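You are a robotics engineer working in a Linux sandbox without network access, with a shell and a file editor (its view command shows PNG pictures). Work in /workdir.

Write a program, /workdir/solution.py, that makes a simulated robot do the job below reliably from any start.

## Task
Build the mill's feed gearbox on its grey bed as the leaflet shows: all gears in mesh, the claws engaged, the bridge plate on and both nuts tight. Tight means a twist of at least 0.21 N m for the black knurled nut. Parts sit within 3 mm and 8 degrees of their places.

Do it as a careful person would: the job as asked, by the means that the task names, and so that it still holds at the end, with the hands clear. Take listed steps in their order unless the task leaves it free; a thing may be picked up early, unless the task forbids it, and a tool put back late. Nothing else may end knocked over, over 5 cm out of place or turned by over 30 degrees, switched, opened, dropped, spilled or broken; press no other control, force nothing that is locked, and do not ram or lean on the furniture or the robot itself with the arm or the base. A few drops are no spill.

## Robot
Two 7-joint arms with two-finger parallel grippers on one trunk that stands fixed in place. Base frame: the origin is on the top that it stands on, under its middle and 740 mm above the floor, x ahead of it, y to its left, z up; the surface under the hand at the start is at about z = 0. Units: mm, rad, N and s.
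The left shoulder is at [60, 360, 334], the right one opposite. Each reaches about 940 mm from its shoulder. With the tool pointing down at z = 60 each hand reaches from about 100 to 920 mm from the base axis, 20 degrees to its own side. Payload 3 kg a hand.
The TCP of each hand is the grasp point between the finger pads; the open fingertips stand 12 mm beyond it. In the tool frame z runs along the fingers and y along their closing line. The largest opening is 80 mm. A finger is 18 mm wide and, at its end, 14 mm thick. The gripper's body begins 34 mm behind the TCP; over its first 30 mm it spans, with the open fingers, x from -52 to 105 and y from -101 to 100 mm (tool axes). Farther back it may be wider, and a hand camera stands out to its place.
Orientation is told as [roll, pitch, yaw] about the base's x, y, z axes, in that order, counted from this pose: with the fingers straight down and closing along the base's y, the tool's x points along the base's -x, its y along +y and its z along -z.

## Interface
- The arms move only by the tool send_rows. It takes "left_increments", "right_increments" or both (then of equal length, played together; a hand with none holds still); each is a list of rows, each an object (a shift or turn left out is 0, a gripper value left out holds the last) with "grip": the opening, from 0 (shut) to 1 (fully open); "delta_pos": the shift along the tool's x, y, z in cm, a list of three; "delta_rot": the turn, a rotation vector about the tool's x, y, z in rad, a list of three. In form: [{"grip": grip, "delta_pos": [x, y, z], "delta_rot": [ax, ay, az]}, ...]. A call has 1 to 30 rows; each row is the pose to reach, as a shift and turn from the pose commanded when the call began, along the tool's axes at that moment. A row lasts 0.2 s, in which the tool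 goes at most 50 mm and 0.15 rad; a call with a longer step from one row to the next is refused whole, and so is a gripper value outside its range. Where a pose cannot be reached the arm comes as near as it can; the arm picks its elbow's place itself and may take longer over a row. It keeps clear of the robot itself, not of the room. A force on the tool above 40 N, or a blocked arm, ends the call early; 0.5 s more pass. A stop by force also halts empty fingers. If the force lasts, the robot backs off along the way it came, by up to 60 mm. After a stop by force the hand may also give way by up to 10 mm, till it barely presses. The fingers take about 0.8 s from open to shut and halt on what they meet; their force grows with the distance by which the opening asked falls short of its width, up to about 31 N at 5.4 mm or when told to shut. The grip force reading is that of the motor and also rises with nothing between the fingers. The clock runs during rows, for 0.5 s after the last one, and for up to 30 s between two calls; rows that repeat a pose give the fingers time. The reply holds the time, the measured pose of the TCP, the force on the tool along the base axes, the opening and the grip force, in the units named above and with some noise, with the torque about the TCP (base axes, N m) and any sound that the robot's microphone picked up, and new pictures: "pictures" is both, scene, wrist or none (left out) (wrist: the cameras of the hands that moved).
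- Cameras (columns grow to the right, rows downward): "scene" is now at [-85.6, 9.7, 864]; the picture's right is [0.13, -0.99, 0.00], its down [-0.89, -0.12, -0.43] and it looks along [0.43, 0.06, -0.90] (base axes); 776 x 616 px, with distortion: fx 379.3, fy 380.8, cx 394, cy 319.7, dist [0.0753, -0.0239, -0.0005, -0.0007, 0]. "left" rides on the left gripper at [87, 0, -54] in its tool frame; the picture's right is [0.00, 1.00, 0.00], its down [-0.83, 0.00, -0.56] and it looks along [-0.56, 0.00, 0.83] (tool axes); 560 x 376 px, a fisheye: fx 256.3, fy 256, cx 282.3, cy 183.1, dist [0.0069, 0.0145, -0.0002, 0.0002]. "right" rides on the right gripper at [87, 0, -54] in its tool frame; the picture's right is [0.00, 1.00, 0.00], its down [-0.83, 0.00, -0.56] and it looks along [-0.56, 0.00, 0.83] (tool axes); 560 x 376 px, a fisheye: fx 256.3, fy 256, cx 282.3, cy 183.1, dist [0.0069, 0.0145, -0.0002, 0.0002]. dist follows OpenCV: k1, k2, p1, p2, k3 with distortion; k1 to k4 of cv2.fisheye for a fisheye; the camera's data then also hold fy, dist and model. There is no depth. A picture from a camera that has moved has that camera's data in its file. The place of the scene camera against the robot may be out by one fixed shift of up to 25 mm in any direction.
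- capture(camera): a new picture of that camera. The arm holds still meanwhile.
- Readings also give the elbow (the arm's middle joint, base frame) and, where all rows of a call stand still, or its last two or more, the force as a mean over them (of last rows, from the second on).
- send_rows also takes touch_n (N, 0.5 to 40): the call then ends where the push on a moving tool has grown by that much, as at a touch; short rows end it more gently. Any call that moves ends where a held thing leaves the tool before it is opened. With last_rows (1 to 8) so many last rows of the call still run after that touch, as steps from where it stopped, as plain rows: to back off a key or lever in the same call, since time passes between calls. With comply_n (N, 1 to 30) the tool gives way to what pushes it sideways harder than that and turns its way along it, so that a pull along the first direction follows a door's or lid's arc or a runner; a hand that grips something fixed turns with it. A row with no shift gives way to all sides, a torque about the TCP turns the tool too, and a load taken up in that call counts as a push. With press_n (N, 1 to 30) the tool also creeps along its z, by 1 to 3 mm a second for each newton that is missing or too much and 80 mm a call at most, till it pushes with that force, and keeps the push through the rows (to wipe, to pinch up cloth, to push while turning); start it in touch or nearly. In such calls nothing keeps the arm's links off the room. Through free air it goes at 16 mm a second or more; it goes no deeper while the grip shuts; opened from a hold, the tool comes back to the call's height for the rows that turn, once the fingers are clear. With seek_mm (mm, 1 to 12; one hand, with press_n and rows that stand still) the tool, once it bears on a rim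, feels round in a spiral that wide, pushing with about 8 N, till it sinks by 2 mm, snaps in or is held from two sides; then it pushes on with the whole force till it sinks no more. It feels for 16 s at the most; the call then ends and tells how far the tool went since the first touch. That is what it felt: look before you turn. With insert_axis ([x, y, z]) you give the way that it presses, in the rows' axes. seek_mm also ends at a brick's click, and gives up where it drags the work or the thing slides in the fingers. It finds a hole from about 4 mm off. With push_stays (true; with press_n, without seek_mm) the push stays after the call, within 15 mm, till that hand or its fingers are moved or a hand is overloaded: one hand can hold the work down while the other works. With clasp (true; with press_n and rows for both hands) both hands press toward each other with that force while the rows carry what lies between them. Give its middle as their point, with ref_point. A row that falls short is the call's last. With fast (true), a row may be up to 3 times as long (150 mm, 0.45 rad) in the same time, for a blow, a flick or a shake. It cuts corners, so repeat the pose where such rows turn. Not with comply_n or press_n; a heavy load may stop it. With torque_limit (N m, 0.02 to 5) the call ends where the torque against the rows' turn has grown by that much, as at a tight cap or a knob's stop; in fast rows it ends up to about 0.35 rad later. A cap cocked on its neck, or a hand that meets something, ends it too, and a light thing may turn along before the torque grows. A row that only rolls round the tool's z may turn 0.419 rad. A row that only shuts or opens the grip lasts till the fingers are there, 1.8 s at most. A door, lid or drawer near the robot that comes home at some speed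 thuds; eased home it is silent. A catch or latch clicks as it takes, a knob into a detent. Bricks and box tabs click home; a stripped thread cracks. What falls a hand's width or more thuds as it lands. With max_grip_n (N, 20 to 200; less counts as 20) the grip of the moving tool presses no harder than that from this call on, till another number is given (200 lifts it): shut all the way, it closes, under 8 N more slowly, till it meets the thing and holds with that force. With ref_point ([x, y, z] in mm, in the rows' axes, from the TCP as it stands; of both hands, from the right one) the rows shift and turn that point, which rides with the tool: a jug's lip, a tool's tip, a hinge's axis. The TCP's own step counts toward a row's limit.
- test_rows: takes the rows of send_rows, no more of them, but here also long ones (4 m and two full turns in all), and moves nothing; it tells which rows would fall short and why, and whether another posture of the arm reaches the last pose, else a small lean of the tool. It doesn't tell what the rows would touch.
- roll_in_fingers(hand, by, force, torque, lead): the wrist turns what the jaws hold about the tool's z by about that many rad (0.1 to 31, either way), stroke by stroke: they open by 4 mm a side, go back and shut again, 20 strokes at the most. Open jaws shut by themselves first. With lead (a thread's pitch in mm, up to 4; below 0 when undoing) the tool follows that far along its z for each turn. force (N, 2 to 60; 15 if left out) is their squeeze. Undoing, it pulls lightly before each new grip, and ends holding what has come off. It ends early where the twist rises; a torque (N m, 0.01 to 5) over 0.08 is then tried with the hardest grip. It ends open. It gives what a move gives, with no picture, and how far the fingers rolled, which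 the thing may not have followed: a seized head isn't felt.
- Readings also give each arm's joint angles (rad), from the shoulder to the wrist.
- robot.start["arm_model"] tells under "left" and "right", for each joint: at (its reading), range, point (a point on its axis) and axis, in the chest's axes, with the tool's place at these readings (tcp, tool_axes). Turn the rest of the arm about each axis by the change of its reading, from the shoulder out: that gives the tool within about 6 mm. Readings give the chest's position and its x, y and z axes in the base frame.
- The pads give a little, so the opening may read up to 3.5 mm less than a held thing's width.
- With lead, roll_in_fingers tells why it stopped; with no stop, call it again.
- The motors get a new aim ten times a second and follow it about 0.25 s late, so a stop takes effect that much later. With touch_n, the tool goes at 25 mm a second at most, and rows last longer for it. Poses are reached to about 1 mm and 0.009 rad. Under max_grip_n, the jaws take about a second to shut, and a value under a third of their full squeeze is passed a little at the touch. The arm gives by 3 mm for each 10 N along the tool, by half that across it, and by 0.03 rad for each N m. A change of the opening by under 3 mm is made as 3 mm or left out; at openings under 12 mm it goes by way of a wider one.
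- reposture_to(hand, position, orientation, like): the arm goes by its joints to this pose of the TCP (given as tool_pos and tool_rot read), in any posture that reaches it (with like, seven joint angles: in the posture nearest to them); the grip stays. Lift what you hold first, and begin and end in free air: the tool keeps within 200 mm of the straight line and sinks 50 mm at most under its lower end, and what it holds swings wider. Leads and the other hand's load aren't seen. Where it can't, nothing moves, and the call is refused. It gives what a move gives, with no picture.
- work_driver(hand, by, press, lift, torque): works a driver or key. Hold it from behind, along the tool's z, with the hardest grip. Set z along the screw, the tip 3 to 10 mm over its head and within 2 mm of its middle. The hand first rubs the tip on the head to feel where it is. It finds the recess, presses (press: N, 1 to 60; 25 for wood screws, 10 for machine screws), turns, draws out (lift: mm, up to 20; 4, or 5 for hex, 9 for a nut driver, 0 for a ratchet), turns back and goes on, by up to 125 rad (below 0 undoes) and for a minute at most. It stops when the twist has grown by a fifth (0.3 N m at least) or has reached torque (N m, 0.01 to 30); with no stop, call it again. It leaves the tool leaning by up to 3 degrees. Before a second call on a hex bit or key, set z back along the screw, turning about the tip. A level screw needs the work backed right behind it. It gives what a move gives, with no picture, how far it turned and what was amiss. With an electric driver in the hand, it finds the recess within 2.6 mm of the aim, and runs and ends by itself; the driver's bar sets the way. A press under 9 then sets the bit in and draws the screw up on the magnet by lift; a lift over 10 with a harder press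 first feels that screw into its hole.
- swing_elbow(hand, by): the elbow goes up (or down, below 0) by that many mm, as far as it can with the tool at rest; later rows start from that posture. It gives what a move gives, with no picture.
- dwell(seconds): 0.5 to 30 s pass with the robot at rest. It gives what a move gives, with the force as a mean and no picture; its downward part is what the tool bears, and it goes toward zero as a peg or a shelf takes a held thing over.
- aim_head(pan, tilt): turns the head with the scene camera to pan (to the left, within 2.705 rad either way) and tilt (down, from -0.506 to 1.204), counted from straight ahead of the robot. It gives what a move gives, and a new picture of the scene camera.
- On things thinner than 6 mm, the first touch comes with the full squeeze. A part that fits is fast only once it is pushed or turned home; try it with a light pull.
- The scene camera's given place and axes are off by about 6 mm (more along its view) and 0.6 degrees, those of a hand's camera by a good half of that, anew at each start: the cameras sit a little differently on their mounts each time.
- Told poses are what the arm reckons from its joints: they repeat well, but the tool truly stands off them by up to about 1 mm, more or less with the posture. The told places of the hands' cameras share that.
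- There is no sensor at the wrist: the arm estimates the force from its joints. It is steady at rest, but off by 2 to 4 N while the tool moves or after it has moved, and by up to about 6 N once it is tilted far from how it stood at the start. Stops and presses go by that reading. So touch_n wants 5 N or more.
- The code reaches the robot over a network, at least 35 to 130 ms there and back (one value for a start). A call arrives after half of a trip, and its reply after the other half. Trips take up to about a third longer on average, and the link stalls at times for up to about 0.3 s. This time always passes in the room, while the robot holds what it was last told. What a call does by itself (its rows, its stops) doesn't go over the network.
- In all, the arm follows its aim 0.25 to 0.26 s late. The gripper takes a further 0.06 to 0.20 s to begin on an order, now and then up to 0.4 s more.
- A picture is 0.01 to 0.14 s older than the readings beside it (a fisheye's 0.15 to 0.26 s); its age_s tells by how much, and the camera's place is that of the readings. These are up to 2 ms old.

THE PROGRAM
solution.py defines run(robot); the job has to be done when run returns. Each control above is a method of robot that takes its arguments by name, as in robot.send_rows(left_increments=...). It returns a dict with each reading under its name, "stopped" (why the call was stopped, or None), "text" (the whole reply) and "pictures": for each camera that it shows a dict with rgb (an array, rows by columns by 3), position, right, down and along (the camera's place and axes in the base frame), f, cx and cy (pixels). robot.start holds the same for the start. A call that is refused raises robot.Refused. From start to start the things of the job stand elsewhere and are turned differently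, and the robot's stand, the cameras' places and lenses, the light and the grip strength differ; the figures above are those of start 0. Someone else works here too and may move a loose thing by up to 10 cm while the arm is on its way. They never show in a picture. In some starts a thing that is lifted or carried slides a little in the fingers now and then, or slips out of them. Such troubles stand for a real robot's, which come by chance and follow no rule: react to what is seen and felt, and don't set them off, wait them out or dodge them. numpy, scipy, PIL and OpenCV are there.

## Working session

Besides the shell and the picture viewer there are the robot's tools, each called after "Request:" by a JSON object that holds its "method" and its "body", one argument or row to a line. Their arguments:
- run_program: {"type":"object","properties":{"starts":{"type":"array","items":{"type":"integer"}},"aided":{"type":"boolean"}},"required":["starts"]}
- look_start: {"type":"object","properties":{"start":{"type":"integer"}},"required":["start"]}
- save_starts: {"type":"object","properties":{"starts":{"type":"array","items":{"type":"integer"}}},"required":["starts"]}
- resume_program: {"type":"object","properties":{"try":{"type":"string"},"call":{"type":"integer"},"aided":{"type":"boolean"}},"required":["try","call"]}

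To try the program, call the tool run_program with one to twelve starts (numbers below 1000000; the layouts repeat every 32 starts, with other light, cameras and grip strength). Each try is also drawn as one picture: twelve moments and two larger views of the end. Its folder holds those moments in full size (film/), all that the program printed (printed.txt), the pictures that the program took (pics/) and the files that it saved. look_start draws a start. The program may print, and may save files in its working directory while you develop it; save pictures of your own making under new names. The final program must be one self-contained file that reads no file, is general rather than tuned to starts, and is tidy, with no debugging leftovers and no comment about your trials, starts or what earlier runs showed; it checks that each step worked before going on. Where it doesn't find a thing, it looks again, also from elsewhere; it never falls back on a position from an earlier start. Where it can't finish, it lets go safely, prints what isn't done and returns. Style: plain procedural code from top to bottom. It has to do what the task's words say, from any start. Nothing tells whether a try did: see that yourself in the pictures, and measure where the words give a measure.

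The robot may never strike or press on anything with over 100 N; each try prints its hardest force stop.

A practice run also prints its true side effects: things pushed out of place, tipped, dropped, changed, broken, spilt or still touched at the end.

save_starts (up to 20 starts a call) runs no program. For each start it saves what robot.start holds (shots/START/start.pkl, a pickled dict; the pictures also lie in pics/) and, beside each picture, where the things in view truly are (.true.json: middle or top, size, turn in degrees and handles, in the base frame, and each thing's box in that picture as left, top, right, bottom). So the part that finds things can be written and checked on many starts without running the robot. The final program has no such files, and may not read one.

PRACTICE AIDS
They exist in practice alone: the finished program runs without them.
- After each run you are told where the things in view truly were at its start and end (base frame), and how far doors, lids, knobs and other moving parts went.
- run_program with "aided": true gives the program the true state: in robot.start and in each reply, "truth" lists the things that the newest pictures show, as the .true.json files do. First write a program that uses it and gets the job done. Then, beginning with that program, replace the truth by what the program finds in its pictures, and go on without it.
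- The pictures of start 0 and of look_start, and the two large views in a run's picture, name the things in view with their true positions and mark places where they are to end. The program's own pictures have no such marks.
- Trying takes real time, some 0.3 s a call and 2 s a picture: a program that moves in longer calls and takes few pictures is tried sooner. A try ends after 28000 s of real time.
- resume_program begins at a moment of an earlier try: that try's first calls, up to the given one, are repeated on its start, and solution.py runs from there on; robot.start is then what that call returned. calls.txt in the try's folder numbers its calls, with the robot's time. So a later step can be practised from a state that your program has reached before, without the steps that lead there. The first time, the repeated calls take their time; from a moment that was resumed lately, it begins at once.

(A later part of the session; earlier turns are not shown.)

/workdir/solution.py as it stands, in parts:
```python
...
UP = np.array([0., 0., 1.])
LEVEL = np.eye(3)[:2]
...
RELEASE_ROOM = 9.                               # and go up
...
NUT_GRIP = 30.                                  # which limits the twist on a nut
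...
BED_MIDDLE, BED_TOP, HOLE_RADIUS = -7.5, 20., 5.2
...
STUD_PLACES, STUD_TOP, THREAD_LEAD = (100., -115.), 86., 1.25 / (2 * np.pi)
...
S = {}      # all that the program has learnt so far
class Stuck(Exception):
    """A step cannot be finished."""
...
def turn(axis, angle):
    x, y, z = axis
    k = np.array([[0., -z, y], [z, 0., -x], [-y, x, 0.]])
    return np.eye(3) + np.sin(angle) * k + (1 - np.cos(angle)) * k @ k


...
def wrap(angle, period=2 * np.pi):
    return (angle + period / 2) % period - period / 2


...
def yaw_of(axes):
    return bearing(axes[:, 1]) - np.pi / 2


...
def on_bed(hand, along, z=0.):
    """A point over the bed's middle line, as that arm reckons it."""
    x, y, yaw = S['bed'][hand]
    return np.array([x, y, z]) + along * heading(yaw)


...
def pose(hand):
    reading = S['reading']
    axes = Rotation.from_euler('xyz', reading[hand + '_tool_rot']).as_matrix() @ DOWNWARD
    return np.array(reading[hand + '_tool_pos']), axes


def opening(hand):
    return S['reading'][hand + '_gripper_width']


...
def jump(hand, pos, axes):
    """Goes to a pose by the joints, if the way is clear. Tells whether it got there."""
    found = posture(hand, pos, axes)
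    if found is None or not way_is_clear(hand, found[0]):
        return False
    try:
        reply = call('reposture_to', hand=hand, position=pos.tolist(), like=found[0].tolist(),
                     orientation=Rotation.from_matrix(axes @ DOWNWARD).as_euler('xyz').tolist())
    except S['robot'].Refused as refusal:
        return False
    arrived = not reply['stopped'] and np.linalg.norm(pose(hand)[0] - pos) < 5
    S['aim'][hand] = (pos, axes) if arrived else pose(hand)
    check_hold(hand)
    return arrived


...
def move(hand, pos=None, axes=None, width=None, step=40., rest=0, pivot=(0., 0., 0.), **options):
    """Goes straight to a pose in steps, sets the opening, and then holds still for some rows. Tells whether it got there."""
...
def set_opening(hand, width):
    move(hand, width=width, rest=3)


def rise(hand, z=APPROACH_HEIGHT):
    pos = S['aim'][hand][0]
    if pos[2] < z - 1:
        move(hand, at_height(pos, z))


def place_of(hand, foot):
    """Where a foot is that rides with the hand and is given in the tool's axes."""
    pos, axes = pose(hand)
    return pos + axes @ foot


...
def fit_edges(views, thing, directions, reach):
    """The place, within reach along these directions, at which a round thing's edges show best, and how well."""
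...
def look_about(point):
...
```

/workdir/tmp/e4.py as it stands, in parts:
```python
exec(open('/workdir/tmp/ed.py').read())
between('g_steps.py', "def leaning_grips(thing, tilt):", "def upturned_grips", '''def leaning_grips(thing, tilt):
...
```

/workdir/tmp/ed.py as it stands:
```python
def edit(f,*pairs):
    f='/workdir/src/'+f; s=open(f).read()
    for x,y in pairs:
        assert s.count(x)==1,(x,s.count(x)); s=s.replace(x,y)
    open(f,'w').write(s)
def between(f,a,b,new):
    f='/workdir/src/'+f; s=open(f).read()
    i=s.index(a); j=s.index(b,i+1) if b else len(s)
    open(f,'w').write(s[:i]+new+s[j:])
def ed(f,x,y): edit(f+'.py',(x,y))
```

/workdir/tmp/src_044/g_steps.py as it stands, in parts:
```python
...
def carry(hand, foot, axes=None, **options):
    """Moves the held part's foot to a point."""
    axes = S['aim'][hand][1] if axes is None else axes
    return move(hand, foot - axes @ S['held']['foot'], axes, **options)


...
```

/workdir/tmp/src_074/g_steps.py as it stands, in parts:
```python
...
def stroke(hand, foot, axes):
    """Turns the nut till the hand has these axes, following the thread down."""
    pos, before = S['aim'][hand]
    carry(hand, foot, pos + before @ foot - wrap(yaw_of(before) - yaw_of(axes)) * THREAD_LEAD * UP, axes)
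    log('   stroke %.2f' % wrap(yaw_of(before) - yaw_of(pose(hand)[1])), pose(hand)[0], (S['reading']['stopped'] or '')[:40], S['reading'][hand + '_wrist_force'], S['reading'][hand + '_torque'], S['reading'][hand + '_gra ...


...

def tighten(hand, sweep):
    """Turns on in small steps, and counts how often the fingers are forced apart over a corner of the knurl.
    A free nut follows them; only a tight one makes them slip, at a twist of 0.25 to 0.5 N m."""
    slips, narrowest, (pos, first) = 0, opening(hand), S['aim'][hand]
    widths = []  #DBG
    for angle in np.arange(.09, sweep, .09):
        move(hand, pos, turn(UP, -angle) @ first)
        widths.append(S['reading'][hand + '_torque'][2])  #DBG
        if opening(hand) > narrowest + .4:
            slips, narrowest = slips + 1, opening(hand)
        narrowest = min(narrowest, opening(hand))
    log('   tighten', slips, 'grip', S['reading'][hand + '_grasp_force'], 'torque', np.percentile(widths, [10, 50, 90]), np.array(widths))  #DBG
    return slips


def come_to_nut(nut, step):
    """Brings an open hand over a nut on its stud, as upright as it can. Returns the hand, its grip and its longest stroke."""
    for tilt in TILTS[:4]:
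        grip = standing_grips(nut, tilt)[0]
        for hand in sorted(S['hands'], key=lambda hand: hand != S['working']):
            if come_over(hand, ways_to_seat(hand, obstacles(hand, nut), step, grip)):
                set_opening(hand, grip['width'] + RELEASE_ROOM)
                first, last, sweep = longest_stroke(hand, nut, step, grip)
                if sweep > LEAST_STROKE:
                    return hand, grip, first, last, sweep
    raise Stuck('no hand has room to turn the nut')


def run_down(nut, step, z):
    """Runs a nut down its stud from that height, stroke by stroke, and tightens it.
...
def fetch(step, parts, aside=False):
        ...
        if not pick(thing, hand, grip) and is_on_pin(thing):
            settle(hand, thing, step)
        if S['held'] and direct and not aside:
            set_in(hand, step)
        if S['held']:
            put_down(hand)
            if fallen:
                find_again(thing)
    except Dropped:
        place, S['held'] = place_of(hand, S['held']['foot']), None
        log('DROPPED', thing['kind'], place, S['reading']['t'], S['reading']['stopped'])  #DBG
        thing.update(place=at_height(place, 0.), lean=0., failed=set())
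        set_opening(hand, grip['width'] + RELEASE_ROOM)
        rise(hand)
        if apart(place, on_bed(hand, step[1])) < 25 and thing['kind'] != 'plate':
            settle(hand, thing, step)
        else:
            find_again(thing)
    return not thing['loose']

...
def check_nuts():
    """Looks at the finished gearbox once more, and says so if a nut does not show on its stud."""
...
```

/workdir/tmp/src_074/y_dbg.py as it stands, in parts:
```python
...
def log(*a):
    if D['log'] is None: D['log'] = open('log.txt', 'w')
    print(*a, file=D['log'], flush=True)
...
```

```bash
cd /workdir && grep -E "STEP|LONG|ROLL" runs/041_start99/log.txt | cut -c1-200; grep -n "tighten" runs/067_start225/log.txt runs/067_start226/log.txt | cut -c1-330; tail -12 runs/067_start225/log.txt | cut -c1-200; ls runs/067_start225 | grep state; tail -12 runs/067_start225/calls.txt
```

```text
STEP 1.4 hand 80.6 nut 81.0 [0.16, 0.02, -0.27] [-4.5, -4.2, 0.0] 29.6
STEP 1.5 hand 74.9 nut 75.0 [0.19, -0.13, -0.26] [-4.3, -4.2, -0.3] 29.6
STEP 1.6 hand 69.3 nut 69.0 [0.12, -0.22, -0.29] [-4.9, -3.9, 0.8] 29.6
STEP 1.7 hand 63.3 nut 63.0 [-0.04, -0.38, -0.19] [-6.4, -3.0, 1.2] 29.6
STEP 1.8 hand 57.7 nut 58.0 [0.11, -0.29, -0.24] [-5.5, -3.6, 0.6] 29.6
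STEP 1.9 hand 52.0 nut 53.0 [0.28, -0.14, -0.18] [-4.1, -5.3, 0.8] 29.6
STEP 2.0 hand 46.4 nut 51.0 [0.29, -0.01, -0.23] [-3.3, -2.4, 1.6] 29.6
STEP 2.1 hand 40.4 nut 51.0 [0.2, -0.18, -0.26] [-2.1, 1.5, 0.5] 29.2
STEP 2.2 hand 35.0 nut 50.0 [0.14, -0.02, -0.21] [-5.7, 0.3, -0.1] 28.6
STEP 2.3 hand 29.3 nut 44.0 [0.07, -0.04, -0.2] [-4.1, 0.6, 0.8] 28.6
STEP 2.4 hand 23.5 nut 39.0 [-0.14, -0.09, -0.04] [-4.5, -0.4, 2.2] 28.6
STEP 2.5 hand 18.0 nut 38.0 [0.14, -0.13, -0.18] [0.8, -1.0, 0.7] 29.2
STEP 2.6 hand 12.1 nut 38.0 [0.03, -0.01, -0.15] [-1.1, -2.6, 2.8] 29.6
STEP 2.7 hand 6.4 nut 38.0 [0.06, -0.14, -0.23] [-1.5, -3.6, 4.1] 29.6
STEP 2.8 hand 0.2 nut 38.0 [0.09, -0.03, -0.17] [-1.5, -1.4, 1.3] 29.2
STEP 2.9 hand -5.6 nut 38.0 [0.33, 0.0, -0.22] [-0.5, -2.9, 2.1] 28.9
LONG 37.0 [0.06, -0.11, -0.22]
LONG 36.0 [-0.02, -0.26, -0.1]
LONG 35.0 [-0.02, -0.15, -0.07]
ROLL None 2.007 2 35.0
STEP 1.4 hand 80.8 nut -136.0 [0.06, -0.19, -0.19] [-1.1, -0.9, 0.4] 29.2
STEP 1.5 hand 75.0 nut -141.0 [-0.01, -0.04, -0.2] [-1.3, 0.8, 0.8] 29.2
STEP 1.6 hand 69.5 nut -147.0 [-0.07, 0.0, -0.15] [-1.6, 0.3, -0.4] 29.2
STEP 1.7 hand 63.6 nut -153.0 [-0.09, 0.14, -0.2] [3.6, 0.1, 0.1] 29.2
STEP 1.8 hand 57.9 nut -158.0 [0.03, -0.06, -0.15] [2.9, -0.7, 0.7] 29.2
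STEP 1.9 hand 52.3 nut -164.0 [0.09, -0.11, -0.16] [2.5, -1.8, 0.5] 29.2
STEP 2.0 hand 46.6 nut -170.0 [0.08, 0.03, -0.14] [5.1, -3.6, 1.4] 29.2
STEP 2.1 hand 40.9 nut -174.0 [-0.03, 0.05, -0.17] [4.1, -3.3, -0.5] 29.2
STEP 2.2 hand 35.2 nut -174.0 [-0.02, 0.06, -0.08] [0.0, -2.3, -1.1] 29.6
STEP 2.3 hand 29.2 nut -174.0 [0.11, 0.08, -0.09] [2.0, -3.4, -0.8] 29.2
STEP 2.4 hand 23.3 nut -174.0 [0.06, 0.0, -0.25] [4.8, -3.9, 0.2] 28.9
STEP 2.5 hand 18.1 nut -176.0 [0.1, -0.05, -0.12] [2.5, -7.1, 1.0] 28.6
STEP 2.6 hand 12.4 nut 180.0 [0.06, -0.04, 0.24] [1.5, -4.6, 1.3] 28.9
STEP 2.7 hand 6.4 nut 180.0 [-0.07, -0.07, -0.09] [3.3, -7.0, -0.3] 29.2
STEP 2.8 hand 1.0 nut 179.0 [0.0, -0.1, -0.2] [0.2, -4.8, 0.6] 29.6
STEP 2.9 hand -5.1 nut 179.0 [0.06, -0.16, 0.06] [-1.6, -1.8, 0.6] 29.2
LONG 178.0 [0.14, -0.06, -0.26]
LONG 178.0 [-0.13, -0.02, -0.38]
LONG 177.0 [0.17, -0.12, -0.24]
runs/067_start225/log.txt:202:   tighten 0 grip 22.9 torque [-0.01  0.03  0.17] [ 0.17  0.04  0.02 -0.01  0.02  0.   -0.01  0.08  0.15  0.02  0.07  0.    0.03  0.02  0.07  0.11  0.01  0.02  0.08 -0.02 -0.04 -0.05 -0.01  0.03  0.    0.07  0.18  0.06  0.12  0.07  0.16  0.28  0.33]
runs/067_start225/log.txt:203:   tighten 5 grip 22.4 torque [0.07 0.2  0.33] [ 0.28  0.32  0.15  0.04  0.32  0.2   0.27  0.21  0.19  0.06  0.16  0.36  0.36  0.17  0.29  0.15  0.33  0.31  0.2   0.22  0.14 -0.04  0.35  0.26  0.16  0.17  0.09  0.03  0.25  0.3   0.29  0.09  0.14]
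runs/067_start225/log.txt:228:   tighten 2 grip 23.1 torque [0.01 0.1  0.32] [ 0.    0.02  0.07  0.06  0.02  0.07  0.04  0.04  0.06  0.01  0.01 -0.02  0.06  0.06  0.21  0.17  0.12  0.11  0.11  0.03  0.1   0.13  0.25  0.23  0.35  0.52  0.49  0.33  0.19  0.15  0.    0.24  0.29]
runs/067_start225/log.txt:229:   tighten 5 grip 23.1 torque [0.05 0.22 0.35] [0.09 0.08 0.39 0.36 0.28 0.19 0.16 0.05 0.27 0.38 0.24 0.22 0.09 0.01 0.26 0.36 0.24 0.24 0.21 0.06 0.27 0.28 0.18 0.11 0.02 0.06 0.28 0.27 0.22 0.06 0.11 0.04 0.31]
runs/067_start226/log.txt:262:   tighten 0 grip 25.5 torque [-0.11 -0.03  0.19] [ 0.03 -0.07 -0.09 -0.1  -0.01 -0.04 -0.03  0.02 -0.05 -0.04 -0.06  0.03  0.08  0.03  0.   -0.04 -0.09 -0.11 -0.2  -0.07 -0.03  0.11  0.01 -0.04 -0.05 -0.11 -0.15  0.    0.12  0.21  0.25  0.37  0.22]
runs/067_start226/log.txt:263:   tighten 5 grip 24.2 torque [-0.06  0.14  0.33] [-0.21  0.12  0.23  0.18  0.25  0.11 -0.03 -0.11  0.18  0.06  0.05 -0.03  0.1   0.01  0.16  0.23  0.14  0.14 -0.04 -0.11  0.34  0.23  0.28  0.14  0.14  0.15  0.42  0.34  0.2   0.07 -0.07  0.12  0.36]
runs/067_start226/log.txt:288:   tighten 1 grip 24.0 torque [-0.1   0.01  0.15] [ 0.16  0.17 -0.06 -0.08 -0.07  0.05 -0.03  0.   -0.04  0.01  0.09  0.07  0.02  0.05  0.12 -0.01 -0.13 -0.1  -0.01  0.01 -0.09 -0.1   0.    0.13  0.21  0.24  0.02 -0.13 -0.28  0.02  0.12  0.08  0.06]
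runs/067_start226/log.txt:289:   tighten 6 grip 26.2 torque [-0.05  0.1   0.29] [-0.06  0.01  0.33  0.31 -0.03  0.1  -0.09 -0.01  0.33  0.18  0.27  0.18 -0.06 -0.01  0.21  0.08  0.06 -0.03  0.06  0.18  0.24  0.18  0.06  0.11  0.03  0.22  0.25  0.29  0.07  0.02 -0.28  0.14  0.2 ]
   stroke 3.00 [ 266.6 -157.4   97.6]  [-0.2, 2.9, 0.4] [0.02, 0.07, 0.04] 23.1
   stroke 3.00 [ 266.2 -157.4   96.8]  [-2.6, 4.0, 2.1] [-0.05, 0.06, 0.03] 22.9
   stroke 3.00 [ 266.2 -157.6   97.3]  [-2.7, 6.7, 4.4] [-0.25, 0.22, 0.03] 23.4
   stroke 3.00 [ 266.7 -157.8   95.8]  [2.3, 2.7, 3.8] [0.06, 0.19, 0.08] 23.0
   stroke 3.00 [ 266.3 -157.4   95.3]  [-0.1, 4.5, 2.3] [-0.14, 0.1, 0.16] 22.7
   stroke 3.00 [ 266.4 -157.4   94.7]  [0.6, 4.6, 1.7] [-0.29, 0.16, 0.11] 22.8
   tighten 2 grip 23.1 torque [0.01 0.1  0.32] [ 0.    0.02  0.07  0.06  0.02  0.07  0.04  0.04  0.06  0.01  0.01 -0.02  0.06  0.06  0.21  0.17  0.12  0.11  0.11  0.03  0.1   0.13  0.25  0.23  0.35  0
   tighten 5 grip 23.1 torque [0.05 0.22 0.35] [0.09 0.08 0.39 0.36 0.28 0.19 0.16 0.05 0.27 0.38 0.24 0.22 0.09 0.01 0.26 0.36 0.24 0.24 0.21 0.06 0.27 0.28 0.18 0.11 0.02 0.06 0.28 0.27 0.22 0.06 0.
   turned to 76.7 7 True
SAVE step16 t 1600.5
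   last look [(array([267.13,  57.18,  78.  ]), 0.6607210040092468), (array([267.13,  58.58,  78.  ]), 0.7527678608894348), (array([265.73,  56.78,  78.  ]), 0.7880533337593079)]
   last look [(array([ 267.07, -158.22,   78.  ]), 0.27048760652542114), (array([ 267.07, -156.32,   78.  ]), 0.8417410254478455), (array([ 267.17, -157.72,   78.  ]), 0.764862596988678)]
step1.state
step10.state
step11.state
step12.state
step13.state
step14.state
step15.state
step16.state
step2.state
step3.state
step4.state
step5.state
step6.state
step7.state
step8.state
step9.state
survey.state
995 1600.5 s send_rows
996 1601.4 s send_rows
997 1605.2 s reposture_to
998 1606.3 s send_rows
999 1608.5 s reposture_to
1000 1610.3 s send_rows
1001 1612.6 s reposture_to
1002 1612.7 s test_rows
1003 1614.2 s send_rows
1004 1616.0 s send_rows
1005 1617.4 s send_rows
1006 1618.2 s send_rows
```

```bash
cd /workdir && sed -n '/^def run_down/,/^def height_on_pin/p;/^def check_nuts/,/^def clear_hands/p;/^def run(/,$p' src/g_steps.py; grep -n "cost, thing, hand, grip, direct" -A3 src/g_steps.py; grep -n "NUT_GRIP\|^def opening" -A1 src/a_head.py src/b_arm.py
```

```text
def run_down(nut, step, z):
    """Runs a nut down its stud from that height, stroke by stroke, and tightens it.
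    Returns the height at which it ends, or zero where the fingers do not find it."""
    _, along, seat = step
    hand, grip, first, last, sweep = come_to_nut(nut, step)
    z, slips, there = min(z, STUD_TOP - 1.5), 0, True
    log('   run down', hand, grip['tilt'], 'sweep %.2f' % sweep, 'from %.1f' % z, 't', S['reading']['t'])  #DBG
    for _ in np.arange(0., 60., sweep):
        carry(hand, grip['foot'], on_bed(hand, along, max(z, seat)), first)
        move(hand, width=0., rest=4, max_grip_n=NUT_GRIP)
        there = opening(hand) > grip['width'] - 5
        if there and z > seat + .3:
            stroke(hand, grip['foot'], last)
        elif there:
            slips += tighten(hand, sweep)
        z -= wrap(yaw_of(first) - yaw_of(pose(hand)[1])) * THREAD_LEAD
        set_opening(hand, grip['width'] + RELEASE_ROOM)
        if slips >= 4 or not there:
            break
    log('   turned to %.1f' % z, slips, there)  #DBG
    move(hand, rest=1, max_grip_n=200)
    rise(hand)
    if there and slips < 4:
        raise Stuck('the nut does not get tight')
    return seat if there else 0.


def height_on_pin(hand, thing, step):
def check_nuts():
    """Looks at the finished gearbox once more, and says so if a nut does not show on its stud."""
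    views = look_about(on_bed(S['working'], BED_MIDDLE))
    for nut in [thing for thing in S['things'] if thing['kind'] == 'nut']:
        log('   last look', [fit_edges([view], nut, LEVEL, 2.) for view in views])  #DBG
        if all(fit_edges([view], nut, LEVEL, 2.)[1] < .2 for view in views):
            print('A nut does not show on its stud.')


def clear_hands():
def run(robot):
    begin(robot)
    D['aided'] = 'truth' in robot.start and D['held']  #DBG
    to_do = list(STEPS)
    try:
        survey()
        take_stock()
        map_clutter()
        save('survey')  #DBG
        while to_do:
            if len(STEPS) - len(to_do) in (0, len(AXLE_PLACES)):
                make_room()
            if not any(fetch(to_do[0], loose_parts(to_do[0][0])) for _ in range(40)):
                raise Stuck('the %s could not be set in' % to_do[0][0])
            to_do.pop(0)
            save('step%d' % (len(STEPS) - len(to_do)))  #DBG
        check_nuts()
        print('The gearbox is built.')
    except (Stuck, robot.Refused) as trouble:
        print('Stopped: %s. Not done: %s.' % (trouble, ', '.join(kind for kind, _, _ in to_do)))
    clear_hands()
562:    cost, thing, hand, grip, direct = plan
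563-    log(step, hand, grip['name'], thing['place'], 'lean %.2f' % thing['lean'], 'cost %.1f' % cost, direct, 't', S['reading']['t'])  #DBG
564-    fallen = thing['lean'] > 0
565-    try:
src/a_head.py:30:NUT_GRIP = 30.                                  # which limits the twist on a nut
src/a_head.py-31-LEAST_STROKE = .7
--
src/b_arm.py:18:def opening(hand):
src/b_arm.py-19-    return S['reading'][hand + '_gripper_width']
```

```bash
cd /workdir && cat > tmp/e5.py <<'EOF'
exec(open('/workdir/tmp/ed.py').read())
ed('a_head', "LEAST_STROKE = .7\n", "LEAST_TWIST = .21                               # in N m, of a tight nut\nLEAST_STROKE = .7\n")
ed('b_arm', """    return S['reading'][hand + '_gripper_width']
""", """    return S['reading'][hand + '_gripper_width']


def twist_on(hand):
    return S['reading'][hand + '_torque'][2]
""")
ed('b_arm', """    except S['robot'].Refused as refusal:
        log('   refused', hand, pose(hand)[0], pos, np.array(S['reading'][hand + '_joint angles']), found[0], refusal)  #DBG
""", """    except S['robot'].Refused:
        log('   refused', hand, pose(hand)[0], pos, np.array(S['reading'][hand + '_joint angles']), found[0])  #DBG
""")
between('g_steps.py', 'def tighten(hand, sweep):', 'def come_to_nut', '''def tighten(hand, sweep):
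    """Turns on in small steps. A free nut follows the fingers; a tight one forces them apart over the corners of its knurl.
    Returns how often it did, and the twist at each step."""
    slips, twists, narrowest, (pos, first) = 0, [], opening(hand), S['aim'][hand]
    for angle in np.arange(.09, sweep, .09):
        move(hand, pos, turn(UP, -angle) @ first)
        twists.append(twist_on(hand))
        if opening(hand) > narrowest + .4:
            slips, narrowest = slips + 1, opening(hand)
        narrowest = min(narrowest, opening(hand))
    log('   tighten', slips, 'grip', S['reading'][hand + '_grasp_force'], 'torque', np.percentile(twists, [10, 50, 90]), np.array(twists))  #DBG
    return slips, twists


''')
between('g_steps.py', 'def run_down(nut, step, z):', 'def height_on_pin', '''def run_down(nut, step, z):
    """Runs a nut down its stud from that height, stroke by stroke, and tightens it. Its twist is what the latest steps read
    at their peaks, over what the open hand reads. Returns the height at which it ends, or zero where the fingers do not find it."""
    _, along, seat = step
    hand, grip, first, last, sweep = come_to_nut(nut, step)
    z, slips, there, idle, twists, nut['twist'] = min(z, STUD_TOP - 1.5), 0, True, [], [], 0.
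    log('   run down', hand, grip['tilt'], 'sweep %.2f' % sweep, 'from %.1f' % z, 't', S['reading']['t'])  #DBG
    for _ in np.arange(0., 60., sweep):
        carry(hand, grip['foot'], on_bed(hand, along, max(z, seat)), first)
        idle.append(twist_on(hand))
        move(hand, width=0., rest=4, max_grip_n=NUT_GRIP)
        there = opening(hand) > grip['width'] - 5
        if there and z > seat + .3:
            stroke(hand, grip['foot'], last)
        elif there:
            more_slips, more_twists = tighten(hand, sweep)
            slips, twists = slips + more_slips, twists + more_twists
            nut['twist'] = np.percentile(twists[-30:], 90) - np.mean(idle)
        z -= wrap(yaw_of(first) - yaw_of(pose(hand)[1])) * THREAD_LEAD
        set_opening(hand, grip['width'] + RELEASE_ROOM)
        idle.append(twist_on(hand))
        if slips >= 4 and nut['twist'] >= LEAST_TWIST or not there:
            break
    log('   turned to %.1f' % z, slips, there, nut['twist'], np.array(idle))  #DBG
    move(hand, rest=1, max_grip_n=200)
    rise(hand)
    if there and slips < 4:
        raise Stuck('the nut does not get tight')
    return seat if there else 0.


''')
between('g_steps.py', 'def check_nuts():', 'def clear_hands', '''def check_nuts():
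    """Looks at the finished gearbox once more. Tells whether both nuts show on their studs and are tight."""
    views = look_about(on_bed(S['working'], BED_MIDDLE))
    nuts = [thing for thing in S['things'] if thing['kind'] == 'nut']
    print('The nuts took twists of %.2f and %.2f N m.' % tuple(nut['twist'] for nut in nuts))
    return all(nut['twist'] >= LEAST_TWIST and any(fit_edges([view], nut, LEVEL, 2.)[1] > .2 for view in views) for nut in nuts)


''')
ed('g_steps', """        check_nuts()
        print('The gearbox is built.')
""", """        print('The gearbox is built.' if check_nuts() else 'Not done: a nut is out of sight or not tight.')
""")
ed('g_steps', "    cost, thing, hand, grip, direct = plan\n", "    _, thing, hand, grip, direct = plan\n")
ed('g_steps', "'cost %.1f' % cost, direct,", "'cost %.1f' % plan[0], direct,")
ed('g_steps', """    except Dropped:
        place, S['held'] = place_of(hand, S['held']['foot']), None
""", """    except Dropped:
        print('The %s slipped from the fingers.' % thing['kind'])
        place, S['held'] = place_of(hand, S['held']['foot']), None
""")
EOF
python3 tmp/e5.py && python3 build.py final && diff tmp/solution_final_074.py solution.py; python3 -m pyflakes solution.py 2>&1 | head
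```

```text
1894 lines
unused: []
29a30
> LEAST_TWIST = .21                               # in N m, of a tight nut
281a283,286
> def twist_on(hand):
>     return S['reading'][hand + '_torque'][2]
> 
> 
358c363
<     except S['robot'].Refused as refusal:
---
>     except S['robot'].Refused:
1657,1659c1662,1664
<     """Turns on in small steps, and counts how often the fingers are forced apart over a corner of the knurl.
<     A free nut follows them; only a tight one makes them slip, at a twist of 0.25 to 0.5 N m."""
<     slips, narrowest, (pos, first) = 0, opening(hand), S['aim'][hand]
---
>     """Turns on in small steps. A free nut follows the fingers; a tight one forces them apart over the corners of its knurl.
>     Returns how often it did, and the twist at each step."""
>     slips, twists, narrowest, (pos, first) = 0, [], opening(hand), S['aim'][hand]
1661a1667
>         twists.append(twist_on(hand))
1665c1671
<     return slips
---
>     return slips, twists
1682,1683c1688,1689
<     """Runs a nut down its stud from that height, stroke by stroke, and tightens it.
<     Returns the height at which it ends, or zero where the fingers do not find it."""
---
>     """Runs a nut down its stud from that height, stroke by stroke, and tightens it. Its twist is what the latest steps read
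>     at their peaks, over what the open hand reads. Returns the height at which it ends, or zero where the fingers do not find it."""
1686c1692
<     z, slips, there = min(z, STUD_TOP - 1.5), 0, True
---
>     z, slips, there, idle, twists, nut['twist'] = min(z, STUD_TOP - 1.5), 0, True, [], [], 0.
1688a1695
>         idle.append(twist_on(hand))
1694c1701,1703
<             slips += tighten(hand, sweep)
---
>             more_slips, more_twists = tighten(hand, sweep)
>             slips, twists = slips + more_slips, twists + more_twists
>             nut['twist'] = np.percentile(twists[-30:], 90) - np.mean(idle)
1697c1706,1707
<         if slips >= 4 or not there:
---
>         idle.append(twist_on(hand))
>         if slips >= 4 and nut['twist'] >= LEAST_TWIST or not there:
1790c1800
<     cost, thing, hand, grip, direct = plan
---
>     _, thing, hand, grip, direct = plan
1801a1812
>         print('The %s slipped from the fingers.' % thing['kind'])
1838c1849
<     """Looks at the finished gearbox once more, and says so if a nut does not show on its stud."""
---
>     """Looks at the finished gearbox once more. Tells whether both nuts show on their studs and are tight."""
1840,1842c1851,1853
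<     for nut in [thing for thing in S['things'] if thing['kind'] == 'nut']:
<         if all(fit_edges([view], nut, LEVEL, 2.)[1] < .2 for view in views):
<             print('A nut does not show on its stud.')
---
>     nuts = [thing for thing in S['things'] if thing['kind'] == 'nut']
>     print('The nuts took twists of %.2f and %.2f N m.' % tuple(nut['twist'] for nut in nuts))
>     return all(nut['twist'] >= LEAST_TWIST and any(fit_edges([view], nut, LEVEL, 2.)[1] > .2 for view in views) for nut in nuts)
1880,1881c1891
<         check_nuts()
<         print('The gearbox is built.')
---
>         print('The gearbox is built.' if check_nuts() else 'Not done: a nut is out of sight or not tight.')
python3.13: No module named pyflakes
```

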